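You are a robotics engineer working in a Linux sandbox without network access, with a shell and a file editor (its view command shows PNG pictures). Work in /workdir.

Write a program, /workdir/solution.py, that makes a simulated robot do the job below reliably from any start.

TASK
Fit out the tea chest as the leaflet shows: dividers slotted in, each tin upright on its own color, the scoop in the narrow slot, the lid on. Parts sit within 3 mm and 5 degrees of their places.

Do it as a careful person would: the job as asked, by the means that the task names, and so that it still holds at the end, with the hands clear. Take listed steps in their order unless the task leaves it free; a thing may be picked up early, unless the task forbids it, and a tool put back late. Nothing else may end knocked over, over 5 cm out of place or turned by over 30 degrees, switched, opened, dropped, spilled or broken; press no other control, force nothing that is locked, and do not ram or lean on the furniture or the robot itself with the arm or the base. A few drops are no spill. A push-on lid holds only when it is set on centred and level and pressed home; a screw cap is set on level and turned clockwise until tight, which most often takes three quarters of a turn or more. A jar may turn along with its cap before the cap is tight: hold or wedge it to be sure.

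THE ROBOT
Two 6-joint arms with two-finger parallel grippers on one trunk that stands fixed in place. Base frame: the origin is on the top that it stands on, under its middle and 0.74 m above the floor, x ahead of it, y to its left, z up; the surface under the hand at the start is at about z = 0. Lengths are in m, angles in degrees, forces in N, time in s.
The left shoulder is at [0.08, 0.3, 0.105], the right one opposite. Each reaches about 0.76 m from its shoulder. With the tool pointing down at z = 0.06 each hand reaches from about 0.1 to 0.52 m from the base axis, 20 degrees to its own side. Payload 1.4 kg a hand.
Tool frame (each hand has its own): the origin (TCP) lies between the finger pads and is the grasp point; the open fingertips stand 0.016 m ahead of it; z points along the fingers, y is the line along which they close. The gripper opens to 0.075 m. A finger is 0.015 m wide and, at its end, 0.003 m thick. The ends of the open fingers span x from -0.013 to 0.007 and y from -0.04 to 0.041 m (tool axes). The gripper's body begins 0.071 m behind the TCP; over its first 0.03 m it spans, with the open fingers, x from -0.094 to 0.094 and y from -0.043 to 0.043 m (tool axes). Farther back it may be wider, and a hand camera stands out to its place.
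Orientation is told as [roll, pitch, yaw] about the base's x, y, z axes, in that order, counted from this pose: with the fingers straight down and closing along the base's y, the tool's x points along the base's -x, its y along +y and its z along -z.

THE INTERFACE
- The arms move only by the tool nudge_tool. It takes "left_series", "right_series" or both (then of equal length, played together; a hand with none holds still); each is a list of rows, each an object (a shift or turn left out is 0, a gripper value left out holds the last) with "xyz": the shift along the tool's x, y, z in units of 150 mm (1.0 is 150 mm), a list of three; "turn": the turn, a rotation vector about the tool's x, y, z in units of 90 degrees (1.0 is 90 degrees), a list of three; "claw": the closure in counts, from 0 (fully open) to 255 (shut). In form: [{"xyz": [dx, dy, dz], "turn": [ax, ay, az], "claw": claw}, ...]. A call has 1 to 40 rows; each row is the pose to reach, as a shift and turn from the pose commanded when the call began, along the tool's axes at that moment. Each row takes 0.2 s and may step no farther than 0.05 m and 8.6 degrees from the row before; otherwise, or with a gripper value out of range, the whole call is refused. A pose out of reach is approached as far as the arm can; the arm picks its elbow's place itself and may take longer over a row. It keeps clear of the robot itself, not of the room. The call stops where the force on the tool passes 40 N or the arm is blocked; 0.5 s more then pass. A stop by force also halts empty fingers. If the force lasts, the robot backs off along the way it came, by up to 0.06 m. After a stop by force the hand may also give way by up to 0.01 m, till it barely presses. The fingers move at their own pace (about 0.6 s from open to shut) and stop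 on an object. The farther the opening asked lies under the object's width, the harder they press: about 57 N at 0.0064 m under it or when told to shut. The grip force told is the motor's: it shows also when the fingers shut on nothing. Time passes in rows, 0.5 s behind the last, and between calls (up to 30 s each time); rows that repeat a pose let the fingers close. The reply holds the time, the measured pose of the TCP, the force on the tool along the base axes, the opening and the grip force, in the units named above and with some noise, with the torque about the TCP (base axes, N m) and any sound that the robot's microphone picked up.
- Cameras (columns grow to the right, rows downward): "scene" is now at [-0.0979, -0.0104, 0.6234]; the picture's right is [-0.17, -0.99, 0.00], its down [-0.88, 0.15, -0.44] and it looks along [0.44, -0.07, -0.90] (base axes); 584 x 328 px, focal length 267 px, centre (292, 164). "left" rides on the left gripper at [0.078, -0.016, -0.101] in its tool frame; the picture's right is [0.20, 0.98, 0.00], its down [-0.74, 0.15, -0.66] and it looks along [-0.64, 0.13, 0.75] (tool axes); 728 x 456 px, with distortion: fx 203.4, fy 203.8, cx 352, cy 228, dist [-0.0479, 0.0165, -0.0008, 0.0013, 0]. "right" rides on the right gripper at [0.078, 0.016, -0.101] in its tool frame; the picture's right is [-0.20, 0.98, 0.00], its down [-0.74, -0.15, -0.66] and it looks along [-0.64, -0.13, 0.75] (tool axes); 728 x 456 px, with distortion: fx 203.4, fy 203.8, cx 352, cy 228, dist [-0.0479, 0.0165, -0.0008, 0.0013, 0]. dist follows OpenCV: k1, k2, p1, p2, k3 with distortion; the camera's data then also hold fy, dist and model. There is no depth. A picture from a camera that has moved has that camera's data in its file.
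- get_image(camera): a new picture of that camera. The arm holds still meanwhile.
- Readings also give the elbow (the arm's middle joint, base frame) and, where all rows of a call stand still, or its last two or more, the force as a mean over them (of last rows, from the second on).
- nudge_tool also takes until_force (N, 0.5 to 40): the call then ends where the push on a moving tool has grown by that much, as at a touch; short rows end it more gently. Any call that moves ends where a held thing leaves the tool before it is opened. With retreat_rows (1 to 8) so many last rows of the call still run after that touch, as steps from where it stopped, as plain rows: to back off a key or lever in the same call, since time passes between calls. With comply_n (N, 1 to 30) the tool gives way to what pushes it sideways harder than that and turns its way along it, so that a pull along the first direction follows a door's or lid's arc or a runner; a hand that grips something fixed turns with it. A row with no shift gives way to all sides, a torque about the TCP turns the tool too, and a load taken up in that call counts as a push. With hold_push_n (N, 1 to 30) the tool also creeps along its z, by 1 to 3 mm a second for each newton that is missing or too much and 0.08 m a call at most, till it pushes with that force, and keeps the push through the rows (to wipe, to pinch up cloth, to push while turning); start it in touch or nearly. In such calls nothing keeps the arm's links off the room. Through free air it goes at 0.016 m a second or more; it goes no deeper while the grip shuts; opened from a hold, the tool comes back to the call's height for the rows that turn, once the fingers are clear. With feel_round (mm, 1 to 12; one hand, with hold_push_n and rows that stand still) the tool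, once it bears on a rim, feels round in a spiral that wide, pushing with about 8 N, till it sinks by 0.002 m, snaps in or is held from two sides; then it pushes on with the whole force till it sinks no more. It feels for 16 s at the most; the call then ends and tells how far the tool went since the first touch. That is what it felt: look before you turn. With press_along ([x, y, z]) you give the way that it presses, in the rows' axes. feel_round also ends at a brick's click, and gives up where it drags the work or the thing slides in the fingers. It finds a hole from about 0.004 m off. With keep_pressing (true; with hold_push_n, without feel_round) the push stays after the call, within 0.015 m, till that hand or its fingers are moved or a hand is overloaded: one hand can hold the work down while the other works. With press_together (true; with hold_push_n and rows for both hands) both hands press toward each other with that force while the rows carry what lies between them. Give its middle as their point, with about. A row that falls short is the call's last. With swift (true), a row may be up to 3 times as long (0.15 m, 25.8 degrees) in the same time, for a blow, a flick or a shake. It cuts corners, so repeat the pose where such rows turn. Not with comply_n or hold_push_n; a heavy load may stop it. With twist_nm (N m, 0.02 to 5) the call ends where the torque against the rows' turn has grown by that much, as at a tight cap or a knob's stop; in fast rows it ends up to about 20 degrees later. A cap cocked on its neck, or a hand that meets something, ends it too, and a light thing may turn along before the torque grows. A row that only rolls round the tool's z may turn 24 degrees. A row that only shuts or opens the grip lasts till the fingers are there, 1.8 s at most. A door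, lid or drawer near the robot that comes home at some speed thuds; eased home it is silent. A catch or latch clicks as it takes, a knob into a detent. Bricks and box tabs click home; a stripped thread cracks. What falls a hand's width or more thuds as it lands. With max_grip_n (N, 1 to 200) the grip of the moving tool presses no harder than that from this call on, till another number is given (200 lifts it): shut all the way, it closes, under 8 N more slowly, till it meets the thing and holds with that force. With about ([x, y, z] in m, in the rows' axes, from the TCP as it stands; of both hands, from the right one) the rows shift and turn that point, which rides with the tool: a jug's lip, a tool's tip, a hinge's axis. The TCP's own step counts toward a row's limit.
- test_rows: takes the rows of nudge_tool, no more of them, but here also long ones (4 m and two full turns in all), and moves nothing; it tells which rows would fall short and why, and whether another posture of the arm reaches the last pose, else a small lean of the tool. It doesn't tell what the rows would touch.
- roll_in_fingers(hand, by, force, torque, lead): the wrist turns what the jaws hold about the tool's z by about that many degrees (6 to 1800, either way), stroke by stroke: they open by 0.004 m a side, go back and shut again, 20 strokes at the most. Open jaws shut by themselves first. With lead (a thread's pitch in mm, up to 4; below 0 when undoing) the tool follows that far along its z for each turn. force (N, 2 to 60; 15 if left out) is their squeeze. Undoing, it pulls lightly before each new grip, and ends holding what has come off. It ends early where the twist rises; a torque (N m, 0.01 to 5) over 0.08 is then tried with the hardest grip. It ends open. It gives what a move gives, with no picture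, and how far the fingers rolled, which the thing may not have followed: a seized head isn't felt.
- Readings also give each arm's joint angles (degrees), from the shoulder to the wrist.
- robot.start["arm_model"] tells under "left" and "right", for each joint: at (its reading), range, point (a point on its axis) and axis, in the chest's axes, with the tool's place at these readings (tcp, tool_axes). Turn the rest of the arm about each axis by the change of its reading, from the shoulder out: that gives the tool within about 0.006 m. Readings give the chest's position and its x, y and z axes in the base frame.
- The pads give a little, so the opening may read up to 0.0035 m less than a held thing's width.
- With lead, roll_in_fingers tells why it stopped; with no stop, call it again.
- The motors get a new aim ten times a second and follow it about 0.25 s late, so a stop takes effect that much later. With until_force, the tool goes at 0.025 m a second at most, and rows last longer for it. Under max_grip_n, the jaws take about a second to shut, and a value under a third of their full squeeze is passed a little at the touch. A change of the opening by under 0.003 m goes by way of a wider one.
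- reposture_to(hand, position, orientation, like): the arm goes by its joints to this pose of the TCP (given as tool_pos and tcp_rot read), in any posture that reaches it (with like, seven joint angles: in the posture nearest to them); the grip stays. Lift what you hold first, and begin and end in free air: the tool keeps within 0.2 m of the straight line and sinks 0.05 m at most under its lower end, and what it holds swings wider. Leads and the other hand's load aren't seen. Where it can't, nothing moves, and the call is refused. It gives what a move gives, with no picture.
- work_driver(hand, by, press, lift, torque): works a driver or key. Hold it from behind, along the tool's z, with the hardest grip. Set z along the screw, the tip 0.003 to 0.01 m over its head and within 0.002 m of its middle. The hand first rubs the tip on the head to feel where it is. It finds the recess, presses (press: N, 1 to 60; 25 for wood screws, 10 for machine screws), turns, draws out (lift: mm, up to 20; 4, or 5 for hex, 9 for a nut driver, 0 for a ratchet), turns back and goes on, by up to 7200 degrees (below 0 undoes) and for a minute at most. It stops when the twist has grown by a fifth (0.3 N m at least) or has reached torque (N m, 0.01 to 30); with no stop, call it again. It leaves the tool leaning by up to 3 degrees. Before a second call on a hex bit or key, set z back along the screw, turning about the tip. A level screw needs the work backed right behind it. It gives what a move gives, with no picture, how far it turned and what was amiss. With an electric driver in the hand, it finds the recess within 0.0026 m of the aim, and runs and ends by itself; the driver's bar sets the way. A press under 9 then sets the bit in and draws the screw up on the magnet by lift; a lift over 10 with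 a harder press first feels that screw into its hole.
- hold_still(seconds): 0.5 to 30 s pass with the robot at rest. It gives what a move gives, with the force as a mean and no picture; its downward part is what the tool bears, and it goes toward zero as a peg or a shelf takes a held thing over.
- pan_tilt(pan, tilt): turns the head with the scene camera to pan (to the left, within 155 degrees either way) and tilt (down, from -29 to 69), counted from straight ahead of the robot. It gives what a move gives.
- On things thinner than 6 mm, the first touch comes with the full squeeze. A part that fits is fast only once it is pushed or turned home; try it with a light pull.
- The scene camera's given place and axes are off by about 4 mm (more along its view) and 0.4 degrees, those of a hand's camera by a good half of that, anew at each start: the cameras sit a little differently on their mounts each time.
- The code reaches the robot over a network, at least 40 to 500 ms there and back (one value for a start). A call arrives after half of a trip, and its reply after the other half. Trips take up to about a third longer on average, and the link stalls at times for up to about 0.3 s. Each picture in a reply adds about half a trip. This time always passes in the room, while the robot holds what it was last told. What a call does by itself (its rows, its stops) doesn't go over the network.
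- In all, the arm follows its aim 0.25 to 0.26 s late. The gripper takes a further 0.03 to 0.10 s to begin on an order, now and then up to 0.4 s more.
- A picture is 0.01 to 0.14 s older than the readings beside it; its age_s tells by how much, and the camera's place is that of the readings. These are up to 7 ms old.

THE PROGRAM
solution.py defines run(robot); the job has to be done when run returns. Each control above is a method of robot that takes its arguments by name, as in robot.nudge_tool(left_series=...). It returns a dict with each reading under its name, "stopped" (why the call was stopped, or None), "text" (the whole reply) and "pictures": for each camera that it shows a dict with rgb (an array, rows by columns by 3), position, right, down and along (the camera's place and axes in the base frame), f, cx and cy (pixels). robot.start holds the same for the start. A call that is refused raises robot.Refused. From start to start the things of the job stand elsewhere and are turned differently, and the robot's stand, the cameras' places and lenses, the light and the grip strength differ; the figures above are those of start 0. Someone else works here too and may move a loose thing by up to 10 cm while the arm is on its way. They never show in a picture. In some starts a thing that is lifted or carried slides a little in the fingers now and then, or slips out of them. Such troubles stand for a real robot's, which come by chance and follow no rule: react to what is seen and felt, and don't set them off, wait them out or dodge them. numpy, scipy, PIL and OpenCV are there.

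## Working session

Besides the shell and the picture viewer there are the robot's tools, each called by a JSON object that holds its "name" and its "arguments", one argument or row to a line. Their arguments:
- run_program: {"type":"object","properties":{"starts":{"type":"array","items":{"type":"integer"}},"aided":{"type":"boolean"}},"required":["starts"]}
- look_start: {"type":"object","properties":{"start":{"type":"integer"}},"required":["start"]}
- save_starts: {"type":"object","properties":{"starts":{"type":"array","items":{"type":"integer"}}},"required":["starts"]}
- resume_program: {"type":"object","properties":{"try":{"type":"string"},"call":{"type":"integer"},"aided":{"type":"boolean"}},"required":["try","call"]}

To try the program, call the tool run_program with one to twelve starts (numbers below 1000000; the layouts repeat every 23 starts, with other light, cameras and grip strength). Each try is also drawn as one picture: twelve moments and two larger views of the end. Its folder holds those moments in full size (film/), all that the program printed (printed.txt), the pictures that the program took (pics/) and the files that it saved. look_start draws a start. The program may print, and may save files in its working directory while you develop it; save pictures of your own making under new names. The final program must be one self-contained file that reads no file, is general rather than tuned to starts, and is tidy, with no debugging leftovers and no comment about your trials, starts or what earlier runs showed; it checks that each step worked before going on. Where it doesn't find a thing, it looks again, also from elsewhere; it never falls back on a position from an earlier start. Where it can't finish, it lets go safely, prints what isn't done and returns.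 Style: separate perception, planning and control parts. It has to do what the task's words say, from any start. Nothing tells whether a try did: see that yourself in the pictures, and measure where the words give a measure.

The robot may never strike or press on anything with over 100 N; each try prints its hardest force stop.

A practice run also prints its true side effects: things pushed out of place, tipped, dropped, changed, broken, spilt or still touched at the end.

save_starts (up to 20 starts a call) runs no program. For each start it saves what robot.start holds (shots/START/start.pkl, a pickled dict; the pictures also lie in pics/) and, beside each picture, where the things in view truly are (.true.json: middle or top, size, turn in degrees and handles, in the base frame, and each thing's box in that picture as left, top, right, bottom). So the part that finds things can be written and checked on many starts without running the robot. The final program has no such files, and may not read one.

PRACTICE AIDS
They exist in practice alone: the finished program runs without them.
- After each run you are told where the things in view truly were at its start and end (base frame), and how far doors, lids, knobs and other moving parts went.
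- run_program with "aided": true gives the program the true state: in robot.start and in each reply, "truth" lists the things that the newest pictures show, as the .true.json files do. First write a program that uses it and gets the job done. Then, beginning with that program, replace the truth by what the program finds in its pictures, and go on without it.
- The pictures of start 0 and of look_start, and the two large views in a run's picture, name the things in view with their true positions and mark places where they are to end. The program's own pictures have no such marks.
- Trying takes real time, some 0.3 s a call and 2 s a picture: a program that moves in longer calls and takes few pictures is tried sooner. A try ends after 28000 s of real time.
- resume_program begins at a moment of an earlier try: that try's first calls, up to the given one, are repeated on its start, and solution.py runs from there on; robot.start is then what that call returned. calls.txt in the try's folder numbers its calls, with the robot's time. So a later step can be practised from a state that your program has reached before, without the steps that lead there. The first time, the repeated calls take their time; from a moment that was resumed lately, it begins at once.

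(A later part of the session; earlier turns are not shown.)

```bash
cd /workdir; cat src/0_head.py src/1_parts.py src/1b_things.py
```

```text
"""Fits out the tea chest: dividers, tins, scoop and lid, in the leaflet's order.

The scene camera finds the things roughly.  Every grasp and every fit is then steered by a hand
camera, which measures the part and the chest in the same picture, so that the errors of the
arm's readings drop out.  Poses are 4 x 4 matrices in the base frame; lengths are in metres.
"""
from collections import namedtuple
from functools import cached_property

import cv2
import numpy as np
from scipy.spatial.transform import Rotation

# ======================================================================================
# Geometry
# ======================================================================================

X, Y, Z = np.eye(3)
DEG = np.pi / 180
TOOL_DOWN = np.diag([-1.0, 1.0, -1.0])


def pose(rotation=None, position=None):
    result = np.eye(4)
    if rotation is not None:
        result[:3, :3] = rotation
    if position is not None:
        result[:3, 3] = position
    return result


def turn(vector):
    """Rotation matrix of a rotation vector."""
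    return Rotation.from_rotvec(vector).as_matrix()


def turn_of(frame):
    """Rotation vector of a pose."""
    return Rotation.from_matrix(frame[:3, :3]).as_rotvec()


def upright(x=0.0, y=0.0, z=0.0, yaw=0.0):
    c, s = np.cos(yaw), np.sin(yaw)
    return np.array([[c, -s, 0, x], [s, c, 0, y], [0, 0, 1, z], [0, 0, 0, 1.0]])


def yaw_of(frame):
    return np.arctan2(frame[1, 0], frame[0, 0])


def lean_of(frame):
    """Angle between a pose's z axis and the vertical."""
    return np.arccos(np.clip(frame[2, 2], -1, 1))


def inverse(frame):
    return pose(frame[:3, :3].T, -frame[:3, :3].T @ frame[:3, 3])


def carry(frame, points):
    """Points given in a frame, expressed in that frame's parent."""
    return np.asarray(points) @ frame[:3, :3].T + frame[:3, 3]


def shifted(frame, offset):
    return pose(frame[:3, :3], frame[:3, 3] + offset)


def blend(start, end, share):
    """The pose that lies a share of the way from start to end."""
    rotation = start[:3, :3] @ turn(share * turn_of(inverse(start) @ end))
    return pose(rotation, start[:3, 3] + share * (end[:3, 3] - start[:3, 3]))


def gap_between(a, b):
    """Distance and angle between two poses."""
    return np.linalg.norm(a[:3, 3] - b[:3, 3]), np.linalg.norm(turn_of(inverse(a) @ b))


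def stray(points, a, b):
    """How far apart sideways the points of a thing lie at two of its poses."""
    return np.linalg.norm((carry(a, points) - carry(b, points))[:, :2], axis=1).max()


def nearest_rotation(matrix):
    u, _, v = np.linalg.svd(matrix)
    return u @ v


def grid(xs, ys, zs):
    return np.stack(np.meshgrid(xs, ys, zs, indexing="ij"), -1).reshape(-1, 3).astype(float)


def circle(radius, z, count=48):
    angles = np.arange(count) * 2 * np.pi / count
    return np.stack([radius * np.cos(angles), radius * np.sin(angles), np.full(count, z)], 1)


def box(x0, x1, y0, y1, z0, z1):
    return np.sort([[x0, y0, z0], [x1, y1, z1]], 0)


def corners(solid):
    return grid(*solid.T)


def ramp(values, low, high):
    return np.clip((values - low) / (high - low), 0, 1)

# ======================================================================================
# What the things look like.  Each has its origin in the middle of its foot.
# ======================================================================================

FLOOR, LEDGE, RIM = 0.008, 0.039, 0.046      # heights in the chest
PITCH, CELLS_Y, SLOT_Y = 0.057, 0.022, -0.0608
TIN_RADIUS, TIN_HEIGHT = 0.0235, 0.060
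DIVIDER_HEIGHT, DIVIDER_HALF = 0.038, 0.0025
REST_PITCH, REST_TOP = 0.036, 0.008
LID_TOP, KNOB_TOP, KNOB_RADIUS = 0.0415, 0.064, 0.011
HANDLE_HALF, HANDLE_TOP, BOWL = 0.0065, 0.017, 0.019      # the scoop's bowl begins at that x

# The leaflet's cells, as (column, row), in the order of its steps.
CELLS = {"blue": (1, 1), "green": (0, 1), "red": (-1, 1),
         "black": (1, -1), "purple": (0, -1), "yellow": (-1, -1)}

# Mixes of red, green and blue (relative to the table) in which a thing stands out.  Those of the
# colours are zero or less for the table, for steel and for white.
PALE = np.array([1, 1, 1]) / 3
TINTS = {"red": np.array([0.9, -0.5, -0.4]), "green": np.array([-0.85, 1.0, -0.2]),
         "blue": np.array([-0.9, 0.0, 0.66]), "yellow": np.array([0.4, 0.4, -0.8]),
         "purple": np.array([0.2, -1.0, 0.68]), "black": -PALE,
         "scoop": np.array([1.0, 0.1, -1.1])}
IN_SHADOW = 0.6      # leniency for edges that a shadow can turn from light to dark


def cell_centre(colour):
    column, row = CELLS[colour]
    return np.array([column * PITCH, CELLS_Y + row * PITCH / 2])


def line(start, end, side, tint=PALE, leniency=0.0, spacing=0.004):
    """Samples of a straight edge, one row each: place, direction, the side on which the tint is
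    stronger, the tint, and how much any other change of colour counts as well."""
    start, end = np.array(start, float), np.array(end, float)
    length = np.linalg.norm(end - start)
    along = (end - start) / length
    count = int(length / spacing) + 1
    trim = min(0.0015, length / 3)
    steps = np.linspace(trim, length - trim, count) if count > 1 else np.array([length / 2])
    rest = np.tile(np.r_[along, side, tint, leniency], (count, 1))
    return np.hstack([start + steps[:, None] * along, rest])


def rectangle(x, y, z, half_x, half_y, tint=PALE, leniency=0.0):
    """A level outline whose inside has more of the tint."""
    return np.vstack(
        [line([x - half_x, y + s * half_y, z], [x + half_x, y + s * half_y, z], -s * Y, tint, leniency)
         for s in (-1, 1)] +
        [line([x + s * half_x, y - half_y, z], [x + s * half_x, y + half_y, z], -s * X, tint, leniency)
         for s in (-1, 1)])


def loop(points, tint, side=None, spacing=0.003):
    """A level, closed curve that has more of the tint inside, or on the given side."""
    points = np.vstack([points, points[:1]])
    ends = np.r_[0, np.cumsum(np.linalg.norm(np.diff(points, axis=0), axis=1))]
    marks = np.linspace(0, ends[-1], round(ends[-1] / spacing), endpoint=False)
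    places = np.column_stack([np.interp(marks, ends, column) for column in points.T])
    along = np.roll(places, -1, 0) - np.roll(places, 1, 0)
    along /= np.linalg.norm(along, axis=1, keepdims=True)
    sides = np.cross(Z, along) if side is None else np.tile(side, (len(places), 1))
    return np.hstack([places, along, sides, np.tile(np.r_[tint, 0], (len(places), 1))])


def oval(x0, x1, half_y, z, corner):
    """Points round a level rectangle with round corners."""
    rim = carry(upright(yaw=np.pi / 32), circle(corner, z, 32))
    rim[:, 0] += np.where(rim[:, 0] > 0, x1 - corner, x0 + corner)
    rim[:, 1] += np.where(rim[:, 1] > 0, half_y - corner, corner - half_y)
    return rim


def rounded_block(x0, x1, half_y, height, corner, bevels):
    """Points on a block with round corners and softened lower and upper edges."""
    rims = []
    for angle in np.linspace(0, np.pi / 2, 4):
        for bevel, face, way in zip(bevels, (0, height), (1, -1)):
            inset, rise = bevel * (1 - np.sin(angle)), bevel * (1 - np.cos(angle))
            rims.append(oval(x0 + inset, x1 - inset, half_y - inset, face + way * rise, corner - inset))
    return np.vstack(rims)


class Shape:
    """A thing's look: fixed edges, rounded lumps (points, tint) whose outlines depend on the
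    view, and the boxes that hide its edges."""

    def __init__(self, edges=(), lumps=(), solids=()):
        self.edges = np.vstack([np.zeros((0, 13)), *edges])
        self.lumps = list(lumps)
        self.solids = np.array(solids).reshape(-1, 2, 3)

    def moved(self, frame):
        """The same shape set into another by a pose that turns it by quarter turns only."""
        edges = self.edges.copy()
        edges[:, :3] = carry(frame, edges[:, :3])
        edges[:, 3:6] = edges[:, 3:6] @ frame[:3, :3].T
        edges[:, 6:9] = edges[:, 6:9] @ frame[:3, :3].T
        return Shape([edges], [(carry(frame, points), tint) for points, tint in self.lumps],
                     [np.sort(carry(frame, solid), 0) for solid in self.solids])

    def __add__(self, other):
        return Shape([self.edges, other.edges], self.lumps + other.lumps,
                     [*self.solids, *other.solids])


def chest_shape(filled=()):
    """The chest; the patches of the filled cells are covered."""
    inner, back, front, groove = 0.0832, 0.0767, -0.0327, 0.003
    lip_x, lip_y, slot_x, slot_half = 0.0899, 0.0834, 0.0874, 0.0201
    top = RIM - 0.0004
    edges = [rectangle(0, 0, top, lip_x, lip_y),
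             rectangle(0, 0, LEDGE, 0.095, 0.0885, -PALE),
             rectangle(0, 0, 0, 0.095, 0.0885, -PALE),
             rectangle(0, SLOT_Y, top, slot_x, slot_half, -PALE)]
    for colour in CELLS:
        if colour not in filled:
            edges += [rectangle(*cell_centre(colour), FLOOR, 0.0222, 0.0222),
                      rectangle(*cell_centre(colour), FLOOR, 0.0195, 0.0195, -PALE)]
    walls = [(s * X, s * inner * X, Y, [front, CELLS_Y, back]) for s in (-1, 1)]
    walls += [(s * Y, y * Y, X, [-inner, -PITCH / 2, PITCH / 2, inner])
              for s, y in ((1, back), (-1, front))]
    for out, face, along, stops in walls:
        for i, (a, b) in enumerate(zip(stops, stops[1:])):
            a, b = a + groove * (i > 0), b - groove * (i < len(stops) - 2)
            edges.append(line(face + a * along + top * Z, face + b * along + top * Z, out))
        for stop in stops[1:-1]:
            for s in (-1, 1):
                mouth = face + (stop + s * groove) * along + top * Z
                edges += [line(mouth, mouth + 0.004 * out, s * along),
                          line(mouth, mouth - 0.033 * Z, s * along)]
    solids = [box(-0.095, 0.095, -0.0885, 0.0885, 0, FLOOR),
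              box(-lip_x, lip_x, back, lip_y, 0, top),
              box(-lip_x, lip_x, SLOT_Y + slot_half, front, 0, top),
              box(-lip_x, lip_x, -lip_y, SLOT_Y - slot_half, 0, top)]
    for s in (-1, 1):
        solids += [box(s * inner, s * lip_x, front, lip_y, 0, top),
                   box(s * slot_x, s * lip_x, -lip_y, lip_y, 0, top),
                   box(s * lip_x, s * 0.095, -0.0885, 0.0885, 0, LEDGE),
                   box(-0.095, 0.095, s * lip_y, s * 0.0885, 0, LEDGE)]
    return Shape(edges, solids=solids)


def divider_shape(half_length, top_notches=(), bottom_notches=()):
    """On top, a darker strip of end grain shows at each end and beside each notch."""
    half, top, notch, grain = DIVIDER_HALF, DIVIDER_HEIGHT, 0.0029, 0.00125

    def pieces(notches):
        stops = [-half_length] + [x + s * notch for x in notches for s in (-1, 1)] + [half_length]
        return list(zip(stops[::2], stops[1::2]))

    def across(x, side):
        return line([x, -half, top], [x, half, top], side * X, PALE, IN_SHADOW, 0.002)

    edges, solids = [], [box(-half_length, half_length, -half, half, top / 2 - 0.001, top / 2 + 0.001)]
    for a, b in pieces(top_notches):
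        edges += [line([a, s * half, top], [b, s * half, top], -s * Y, PALE, IN_SHADOW, 0.002) for s in (-1, 1)]
        edges += [across(x + s * inset, s) for x, s in ((a, 1), (b, -1)) for inset in (0, grain)]
        solids.append(box(a, b, -half, half, top / 2, top))
    for a, b in pieces(bottom_notches):
        edges += [line([a, s * half, 0], [b, s * half, 0], Z, leniency=1) for s in (-1, 1)]
        solids.append(box(a, b, -half, half, 0, top / 2))
    for x in bottom_notches:
        edges += [across(x + s * (notch + inset), s * side) for s in (-1, 1) for inset, side in ((0, -1), (grain, 1))]
    return Shape(edges, solids=solids)


def rest_shape():
    edges = [rectangle(0, 0, z, 0.055, 0.05, -PALE, IN_SHADOW) for z in (0.001, REST_TOP - 0.001)]
    return Shape(edges, solids=[box(-0.055, 0.055, -0.05, 0.05, 0, REST_TOP - 0.001)])


def tin_shape(colour):
    tint, band, body = TINTS[colour], 0.0442, 0.0233
    cap = np.vstack([circle(TIN_RADIUS, band), circle(TIN_RADIUS, TIN_HEIGHT)])
    can = np.vstack([circle(body, 0.0046), circle(body, band + 0.002)])
    core = [box(-x, x, -y, y, 0, TIN_HEIGHT - 0.001) for x, y, _ in circle(TIN_RADIUS + 0.0004, 0, 32)[1:8]]
    return Shape([loop(circle(0.0221, TIN_HEIGHT), tint), loop(circle(TIN_RADIUS, band), tint, -Z)],
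                 [(can, tint), (cap, None)], core)


def scoop_shape():
    tint = TINTS["scoop"]
    handle = rounded_block(-0.075, BOWL + 0.004, HANDLE_HALF, HANDLE_TOP, 0.0035, (0.003, 0.0007))
    bowl = rounded_block(BOWL, 0.075, 0.015, 0.018, 0.0125, (0.0085, 0.0003))
    return Shape([loop(oval(BOWL + 0.0026, 0.0726, 0.0125, 0.0184, 0.011), -PALE)], [(handle, tint), (bowl, tint)])


def lid_shape():
    edges = [rectangle(0, 0, LID_TOP, 0.0713, 0.0648),
             rectangle(0, 0, 0.04, 0.095, 0.0885, leniency=1),
             rectangle(0, 0, 0, 0.095, 0.0885, -PALE)]
    return Shape(edges, solids=[box(-0.095, 0.095, -0.0885, 0.0885, 0, 0.04)])


# A pattern lists likenesses, each with a weight and the spots where it is expected.


def frame_spots(half_x, half_y, z, count=9):
    xs, ys = np.linspace(-half_x, half_x, count), np.linspace(-half_y, half_y, count)
    return np.vstack([grid(xs, [-half_y, half_y], [z]), grid([-half_x, half_x], ys[1:-1], [z])])


def chest_pattern(filled=()):
    pattern = [("bright", 0.6, frame_spots(0.087, 0.081, RIM)),
               ("bright", 0.2, grid(np.linspace(-0.07, 0.07, 8), [-0.0367], [RIM])),
               ("bright", -0.6, frame_spots(0.094, 0.088, LEDGE + 0.002)),
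               ("bright", -0.2, grid(np.linspace(-0.07, 0.07, 8), [SLOT_Y], [RIM]))]
    for colour in CELLS:
        spots = circle(0.016, FLOOR + TIN_HEIGHT * (colour in filled), 8)
        pattern.append((colour, 0.17, spots + np.r_[cell_centre(colour), 0]))
    return pattern


def divider_pattern(rows, foot):
    """Dividers that stand side by side at a height, each given by its half length and its y."""
    top = foot + DIVIDER_HEIGHT
    tops = np.vstack([grid(np.arange(0.004 - half, half, 0.009), [y], [top]) for half, y in rows])
    ends = np.vstack([grid([-half - 0.014, -half - 0.007, half + 0.007, half + 0.014], [y], [top])
                      for half, y in rows])
    return [("bright", 1.3, tops), ("bright", -1.0, np.vstack([tops + 0.008 * Y, tops - 0.008 * Y])),
            ("bright", -0.3, ends), ("maple", 0.2, tops)]


def rest_pattern(rows):
    plate = grid(np.linspace(-0.048, 0.048, 6), [-0.046, -0.018, 0.018, 0.046], [REST_TOP])
    if rows:
        return divider_pattern(rows, REST_TOP) + [("walnut", 0.3, plate)]
    return [("walnut", 1.0, plate), ("walnut", -1.0, frame_spots(0.064, 0.059, REST_TOP))]


def tin_pattern(colour):
    """A tin's top: a white label between two segments of its colour."""
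    label = grid(np.linspace(-0.013, 0.013, 5), [-0.002, 0.002], [TIN_HEIGHT])
    segments = np.vstack([grid([-0.009, 0, 0.009], [-0.014, 0.014], [TIN_HEIGHT]),
                          grid([0], [-0.018, 0.018], [TIN_HEIGHT])])
    contrast = {"black": 0.7, "yellow": 0.1}.get(colour, 0.3)
    return [("bright", contrast, label), ("bright", -contrast, segments), (colour, 1.1 - contrast, segments),
            (colour, -0.3, label), (colour, -0.4, circle(0.03, TIN_HEIGHT, 12))]


def scoop_pattern():
    handle, bowl = np.arange(-0.07, 0.012, 0.008), np.arange(0.028, 0.07, 0.008)
    flanks = grid(handle, [-0.015, 0.015], [0.008])
    around = np.vstack([grid(bowl, [-0.025, 0.025], [0.008]), grid([-0.085, 0.085], [-0.004, 0, 0.004], [0.008])])
    return [("warm", 0.9, grid(handle, [-0.002, 0.002], [0.012])), ("warm", -0.9, flanks),
            ("warm", 0.55, grid(bowl, [-0.011, 0, 0.011], [0.012])), ("warm", -0.55, around),
            ("table", 0.25, grid(handle, [-0.025, 0.025], [0]))]


def lid_pattern():
    inlay, border = frame_spots(0.066, 0.0595, LID_TOP), frame_spots(0.077, 0.0705, LID_TOP)
    return [("bright", 0.6, inlay), ("bright", -0.6, border), ("maple", 0.2, inlay), ("walnut", 0.3, border),
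            ("walnut", 0.2, frame_spots(0.089, 0.0825, 0.04))]


def leaflet_pattern():
    def on_sheet(ys, zs):
        spots = grid([0], ys, zs)
        return spots + 0.5 * spots[:, 2:] * X

    across, up = np.linspace(-0.18, 0.18, 12), np.linspace(0.02, 0.16, 6)
    return [("white", 0.4, on_sheet(across, [0.012])), ("white", -0.4, grid([-0.012], across, [0])),
            ("white", 0.6, on_sheet([-0.2, -0.19, 0.19, 0.2], up)),
            ("white", -0.6, on_sheet([-0.232, -0.222, 0.222, 0.232], up))]


# A finger's section at several depths along the tool: (z, thickness, least x, greatest x).
FINGER = [(0.016, 0.003, -0.008, 0.007), (-0.010, 0.0058, -0.027, 0.008),
          (-0.050, 0.023, -0.062, 0.009), (-0.072, 0.025, -0.094, 0.009)]
HAND_BODY = box(-0.094, 0.012, -0.047, 0.047, -0.105, -0.065)
HAND_MOTOR = box(-0.078, -0.010, -0.034, 0.034, -0.20, -0.105)
HAND_CAMERA = box(0.062, 0.100, -0.036, 0.036, -0.125, -0.088)


def finger_pieces(opening):
    """The corner points of the convex pieces of both fingers, in the tool frame."""
    pieces = []
    for side in (-1, 1):
        sections = [grid([x0, x1], [side * opening / 2, side * (opening / 2 + thick)], [z])
                    for z, thick, x0, x1 in FINGER]
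        pieces += [np.vstack(pair) for pair in zip(sections, sections[1:])]
    return pieces


def finger_shape(side):
    """The outline of the open fingers as the camera of that hand sees it."""
    lines = [([-0.0432, 0.0376, -0.046], [-0.0076, 0.0376, 0.016], Y),
             ([-0.0424, -0.0374, -0.0362], [-0.0069, -0.0374, 0.012], -Y),
             ([-0.002, 0.0277, -0.0706], [-0.002, 0.0013, -0.0706], -Z)]
    for s in (-1, 1):
        lines += [([0.007, s * 0.0424, -0.009], [0.007, s * 0.0604, -0.053], -s * Y),
                  ([0.007, s * 0.04, 0.0098], [0.007, s * 0.04285, -0.006], -s * Y)]
    mirror = np.array([1, -side, 1])
    return Shape([line(mirror * a, mirror * b, mirror * dark, -PALE, spacing=0.002) for a, b, dark in lines])


def finger_points(opening):
    depths = [0.016, 0.012, 0.008, 0.004, 0, -0.005, -0.01, -0.016, -0.023, -0.031, -0.04, -0.05, -0.06]
    table = np.array(FINGER[::-1])
    points = []
    for z in depths:
        thick, x0, x1 = (np.interp(z, table[:, 0], column) for column in table.T[1:])
        ys = np.outer([-1, 1], [opening / 2, opening / 2 + thick]).ravel()
        points.append(grid(np.linspace(x0, x1, 4), ys, [z]))
    return np.vstack(points)


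def hull_points(solid, spacing):
    """Points on the faces of a box."""
    points = grid(*[np.linspace(a, b, int(np.ceil((b - a) / spacing)) + 1) for a, b in solid.T])
    return points[np.isclose(points[:, None], solid).any((1, 2))]


HAND_POINTS = np.vstack([hull_points(solid, 0.04) for solid in (HAND_BODY, HAND_MOTOR, HAND_CAMERA)])
ARM_RADIUS = 0.035


def block(solid, rounding=0.0):
    """A box with rounded upright edges, as middle, half sizes and that radius."""
    return np.r_[solid.mean(0), np.ptp(solid, axis=0) / 2, rounding]


def post(radius, z0, z1):
    return block(box(-radius, radius, -radius, radius, z0, z1), radius)


TRUNK = [(upright(), np.array([post(0.025, 0, 0.7), post(0.045, 0, 0.05)]))] + [
    (upright(0.06, y), np.array([post(0.042, 0, 0.14), block(box(-0.036, 0.036, -0.1, 0.1, -0.01, 0.004))]))
    for y in (-0.3, 0.3)]

# ======================================================================================
# The things of the job
# ======================================================================================


class Thing:
    """Something on the table.  What stands in it (parts with their seats) moves along with it.

    A search for its pattern tries the given yaws, and is sure of it from the given score on.  A fit
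    of its shape in a new place needs enough support, and is checked against its lookalike poses.
    """

    yaws, sure, errors = np.radians(range(0, 360, 4)), 0.85, (0.0005, 0.3 * DEG)
    turns, lookalikes, enough = (0,), [], 0.55
    name = shape = pattern = blocks = None

    def __init__(self):
        self.pose = None
        self.contents = {}
        self.measured = None      # where a hand's camera last found it
        self.refuted = []      # places where it was sought in vain since then

    @property
    def top(self):
        return (self.blocks[:, 2] + self.blocks[:, 5]).max()

    def move_to(self, frame):
        self.pose = frame
        for part, seat in self.contents.items():
            part.pose = None if frame is None else frame @ seat

    def alike(self, frame):
        """Of the poses that look like the given one, the one turned most like the thing's."""
        return max((frame @ upright(yaw=yaw) for yaw in self.turns), key=lambda f: f[:3, 0] @ self.pose[:3, 0])

    def bodies(self, frame):
        """Points on each of the thing's blocks."""
        return [carry(frame, row[:3] + (np.vstack([circle(row[6], z, 12) for z in (-row[5], 0, row[5])]) if row[6]
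                                        else hull_points(np.array([-row[3:6], row[3:6]]), 0.02)))
                for row in self.blocks]

    def outline(self, frame):
        return np.vstack(self.bodies(frame))


class Chest(Thing):
    name, errors = "chest", (0.0006, 0.25 * DEG, 0.0006, 0.15 * DEG)
    blocks = np.array([block(solid) for solid in chest_shape().solids])

    @property
    def filled(self):
        return [part.colour for part in self.contents if isinstance(part, Tin)]

    @property
    def shape(self):
        return sum((part.shape.moved(seat) for part, seat in self.contents.items() if isinstance(part, Divider)),
                   chest_shape(self.filled))

    @property
    def walls(self):
        """The boxes that hide what goes into it."""
        tins = [part.shape.moved(part.seat).solids for part in self.contents if isinstance(part, Tin)]
        return np.vstack([self.shape.solids, *tins])

    @property
    def pattern(self):
        return chest_pattern(self.filled)

    @property
    def sure(self):
        return Thing.sure - 0.04 * len(self.filled)


class Rest(Thing):
    name, yaws, errors = "divider rest", np.radians(range(0, 360, 2)), (0.001, 0.5 * DEG)
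    enough = 0.5
    blocks = np.array([block(box(-0.055, 0.055, -0.05, 0.05, 0, REST_TOP))]
                      + [block(box(s * 0.032, s * 0.05, -0.045, 0.045, 0, 0.02)) for s in (-1, 1)])

    @property
    def shape(self):
        return sum((part.shape.moved(seat) for part, seat in self.contents.items()), rest_shape())

    @property
    def lookalikes(self):
        """It looks much the same when turned about the middle of what stands in it."""
        rows = [seat[1, 3] for seat in self.contents.values()]
        return [upright(0, min(rows) + max(rows), 0, np.pi)] if rows else []

    @property
    def pattern(self):
        return rest_pattern([(part.half_length, seat[1, 3]) for part, seat in self.contents.items()])


class Leaflet(Thing):
    name, yaws, pattern = "leaflet", np.radians(range(-12, 13, 3)), leaflet_pattern()
    blocks = np.array([block(box(0.5 * z, 0.19, -0.21, 0.21, z, z + 0.03)) for z in np.arange(0, 0.26, 0.03)])


class Part(Thing):
    """A thing that goes into the chest, where it sinks by its depth into its seat.

    It looks the same after each of its turns.  The fingers come to it with the given opening and
    find it that wide.  Play is how well it must be lined up to go in.
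    Give is how far it may slide in the fingers (shifts and turns in the tool's axes), and leeway
    how far it may lie from its seat (in its own axes).
    """

    turns, depth, jitter, rise, relay_cost = (0, np.pi), RIM - FLOOR, 0.8, 0.045, 2.5
    give = np.array([0.004, 0.00005, 0.004, 0.05 * DEG, 5 * DEG, 0.05 * DEG])
    leeway = np.array([0.002, 0.002, 0.0002, 0.2 * DEG, 0.2 * DEG, 2 * DEG])
    seat = width = opening = play = None

    def is_home(self, error):
        """Whether the part is near enough to its seat, given its pose counted from there."""
        distance, angle = gap_between(error, upright())
        return distance < 0.0023 and angle < 3 * DEG

    def set_grips(self, x, z, yaws, tilts):
        """Tool poses with their costs.  The middle of the fingers' last 16 mm is at (x, 0, z);
        the hand's camera is toward the yaw, and the hand leans that way by the tilt."""
        self.grips = np.array([upright(x, 0, z, yaw * DEG) @ pose(turn(tilt * DEG * Y) @ np.diag([1.0, -1, -1]))
                               @ pose(position=-0.008 * Z) for yaw in yaws for tilt in tilts])
        self.grip_costs = [(tilt / (24 if tilt > 0 else 16)) ** 2 for _ in yaws for tilt in tilts]


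class Divider(Part):
    width, opening, play, jitter, relay_cost = 2 * DIVIDER_HALF, 0.028, 0.002, 0.3, 12
    leeway = np.array([0.002, 0.001, 0.0001, DEG, 0.05 * DEG, DEG])

    def __init__(self, name, half_length, grip_x, seat, **notches):
        super().__init__()
        self.name, self.half_length, self.seat = name, half_length, seat
        self.shape, self.pattern = divider_shape(half_length, **notches), divider_pattern([(half_length, 0)], 0)
        self.blocks = np.array([block(box(-half_length, half_length, -DIVIDER_HALF, DIVIDER_HALF,
                                          0, DIVIDER_HEIGHT))])
        self.set_grips(grip_x, DIVIDER_HEIGHT - 0.016, [0], range(-24, 37, 6))


class Tin(Part):
    width, opening, play = 2 * TIN_RADIUS, 0.068, 0.0013
    turns, yaws, errors = tuple(np.radians(range(0, 360, 15))), np.radians(range(0, 180, 15)), (0.0015, 1.5 * DEG)
    blocks = np.array([post(TIN_RADIUS, 0, TIN_HEIGHT)])

    def __init__(self, colour):
        super().__init__()
        self.name, self.colour, self.seat = colour + " tin", colour, upright(*cell_centre(colour), FLOOR)
        self.shape, self.pattern = tin_shape(colour), tin_pattern(colour)
        self.set_grips(0, TIN_HEIGHT - 0.009, [0], range(-12, 49, 6))


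class Scoop(Part):
    name, shape, pattern, sure = "scoop", scoop_shape(), scoop_pattern(), 0.91
    width, opening, play = 2 * HANDLE_HALF, 0.036, 0.002
    turns, seat, errors, rise = (0,), upright(0, SLOT_Y, FLOOR), (0.002, 3 * DEG), 0.072
    blocks = np.array([block(box(-0.075, BOWL, -HANDLE_HALF, HANDLE_HALF, 0, HANDLE_TOP)),
                       block(box(BOWL, 0.075, -0.015, 0.015, 0, 0.018))])

    def __init__(self):
        super().__init__()
        self.set_grips(0, 0.011, [0, 180], range(-12, 31, 6))


class Lid(Part):
    name, shape, pattern, sure = "lid", lid_shape(), lid_pattern(), 0.95
    width, opening = 2 * KNOB_RADIUS, 0.05
    yaws, seat, depth = np.radians(range(0, 180, 4)), upright(0, 0, LEDGE), FLOOR + TIN_HEIGHT - LEDGE
    lookalikes, relay_cost = [upright(yaw=np.pi / 2)], 6
    give = np.array([0.003, 0.001, 0.003, 2 * DEG, 3 * DEG, 3 * DEG])
    blocks = np.array([block(box(-0.095, 0.095, -0.0885, 0.0885, 0, LID_TOP)), post(KNOB_RADIUS, LID_TOP, KNOB_TOP)])

    def __init__(self):
        super().__init__()
        self.set_grips(0, KNOB_TOP - 0.009, range(0, 180, 30), range(-8, 33, 8))

    def is_home(self, error):
        """A lid that lies level and below the top of the lip is held in place by it."""
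        return error[2, 3] < 0.0025 and lean_of(error) < 1.3 * DEG and np.hypot(*error[:2, 3]) < 0.005


class Workplace:
    """All things, as far as their places are known."""

    def __init__(self):
        self.chest, self.rest, self.leaflets = Chest(), Rest(), []
        self.dividers = [Divider("long divider", 0.086, 0, upright(0, CELLS_Y, FLOOR),
                                 top_notches=(-PITCH / 2, PITCH / 2))]
        self.dividers += [Divider(f"{order} short divider", 0.0575, -0.02,
                                  upright(s * PITCH / 2, CELLS_Y, FLOOR, np.pi / 2), bottom_notches=(0,))
                          for order, s in (("first", -1), ("second", 1))]
        self.rest.contents = {part: upright(0, (1 - i) * REST_PITCH, REST_TOP)
                              for i, part in enumerate(self.dividers)}
        self.tins = [Tin(colour) for colour in CELLS]
        self.scoop, self.lid = Scoop(), Lid()
        self.parts = self.dividers + self.tins + [self.scoop, self.lid]

    def others(self, skip=None):
        """The things whose places are known."""
        return [thing for thing in (self.chest, self.rest, *self.leaflets, *self.parts)
                if thing is not skip and thing.pose is not None]

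    def obstacles(self, skip=None):
        return [(thing.pose, thing.blocks) for thing in self.others(skip)]

    def holder(self, part):
        """The chest or the rest that a part stands in, else the part itself."""
        return next((thing for thing in (self.chest, self.rest) if part in thing.contents), part)
```

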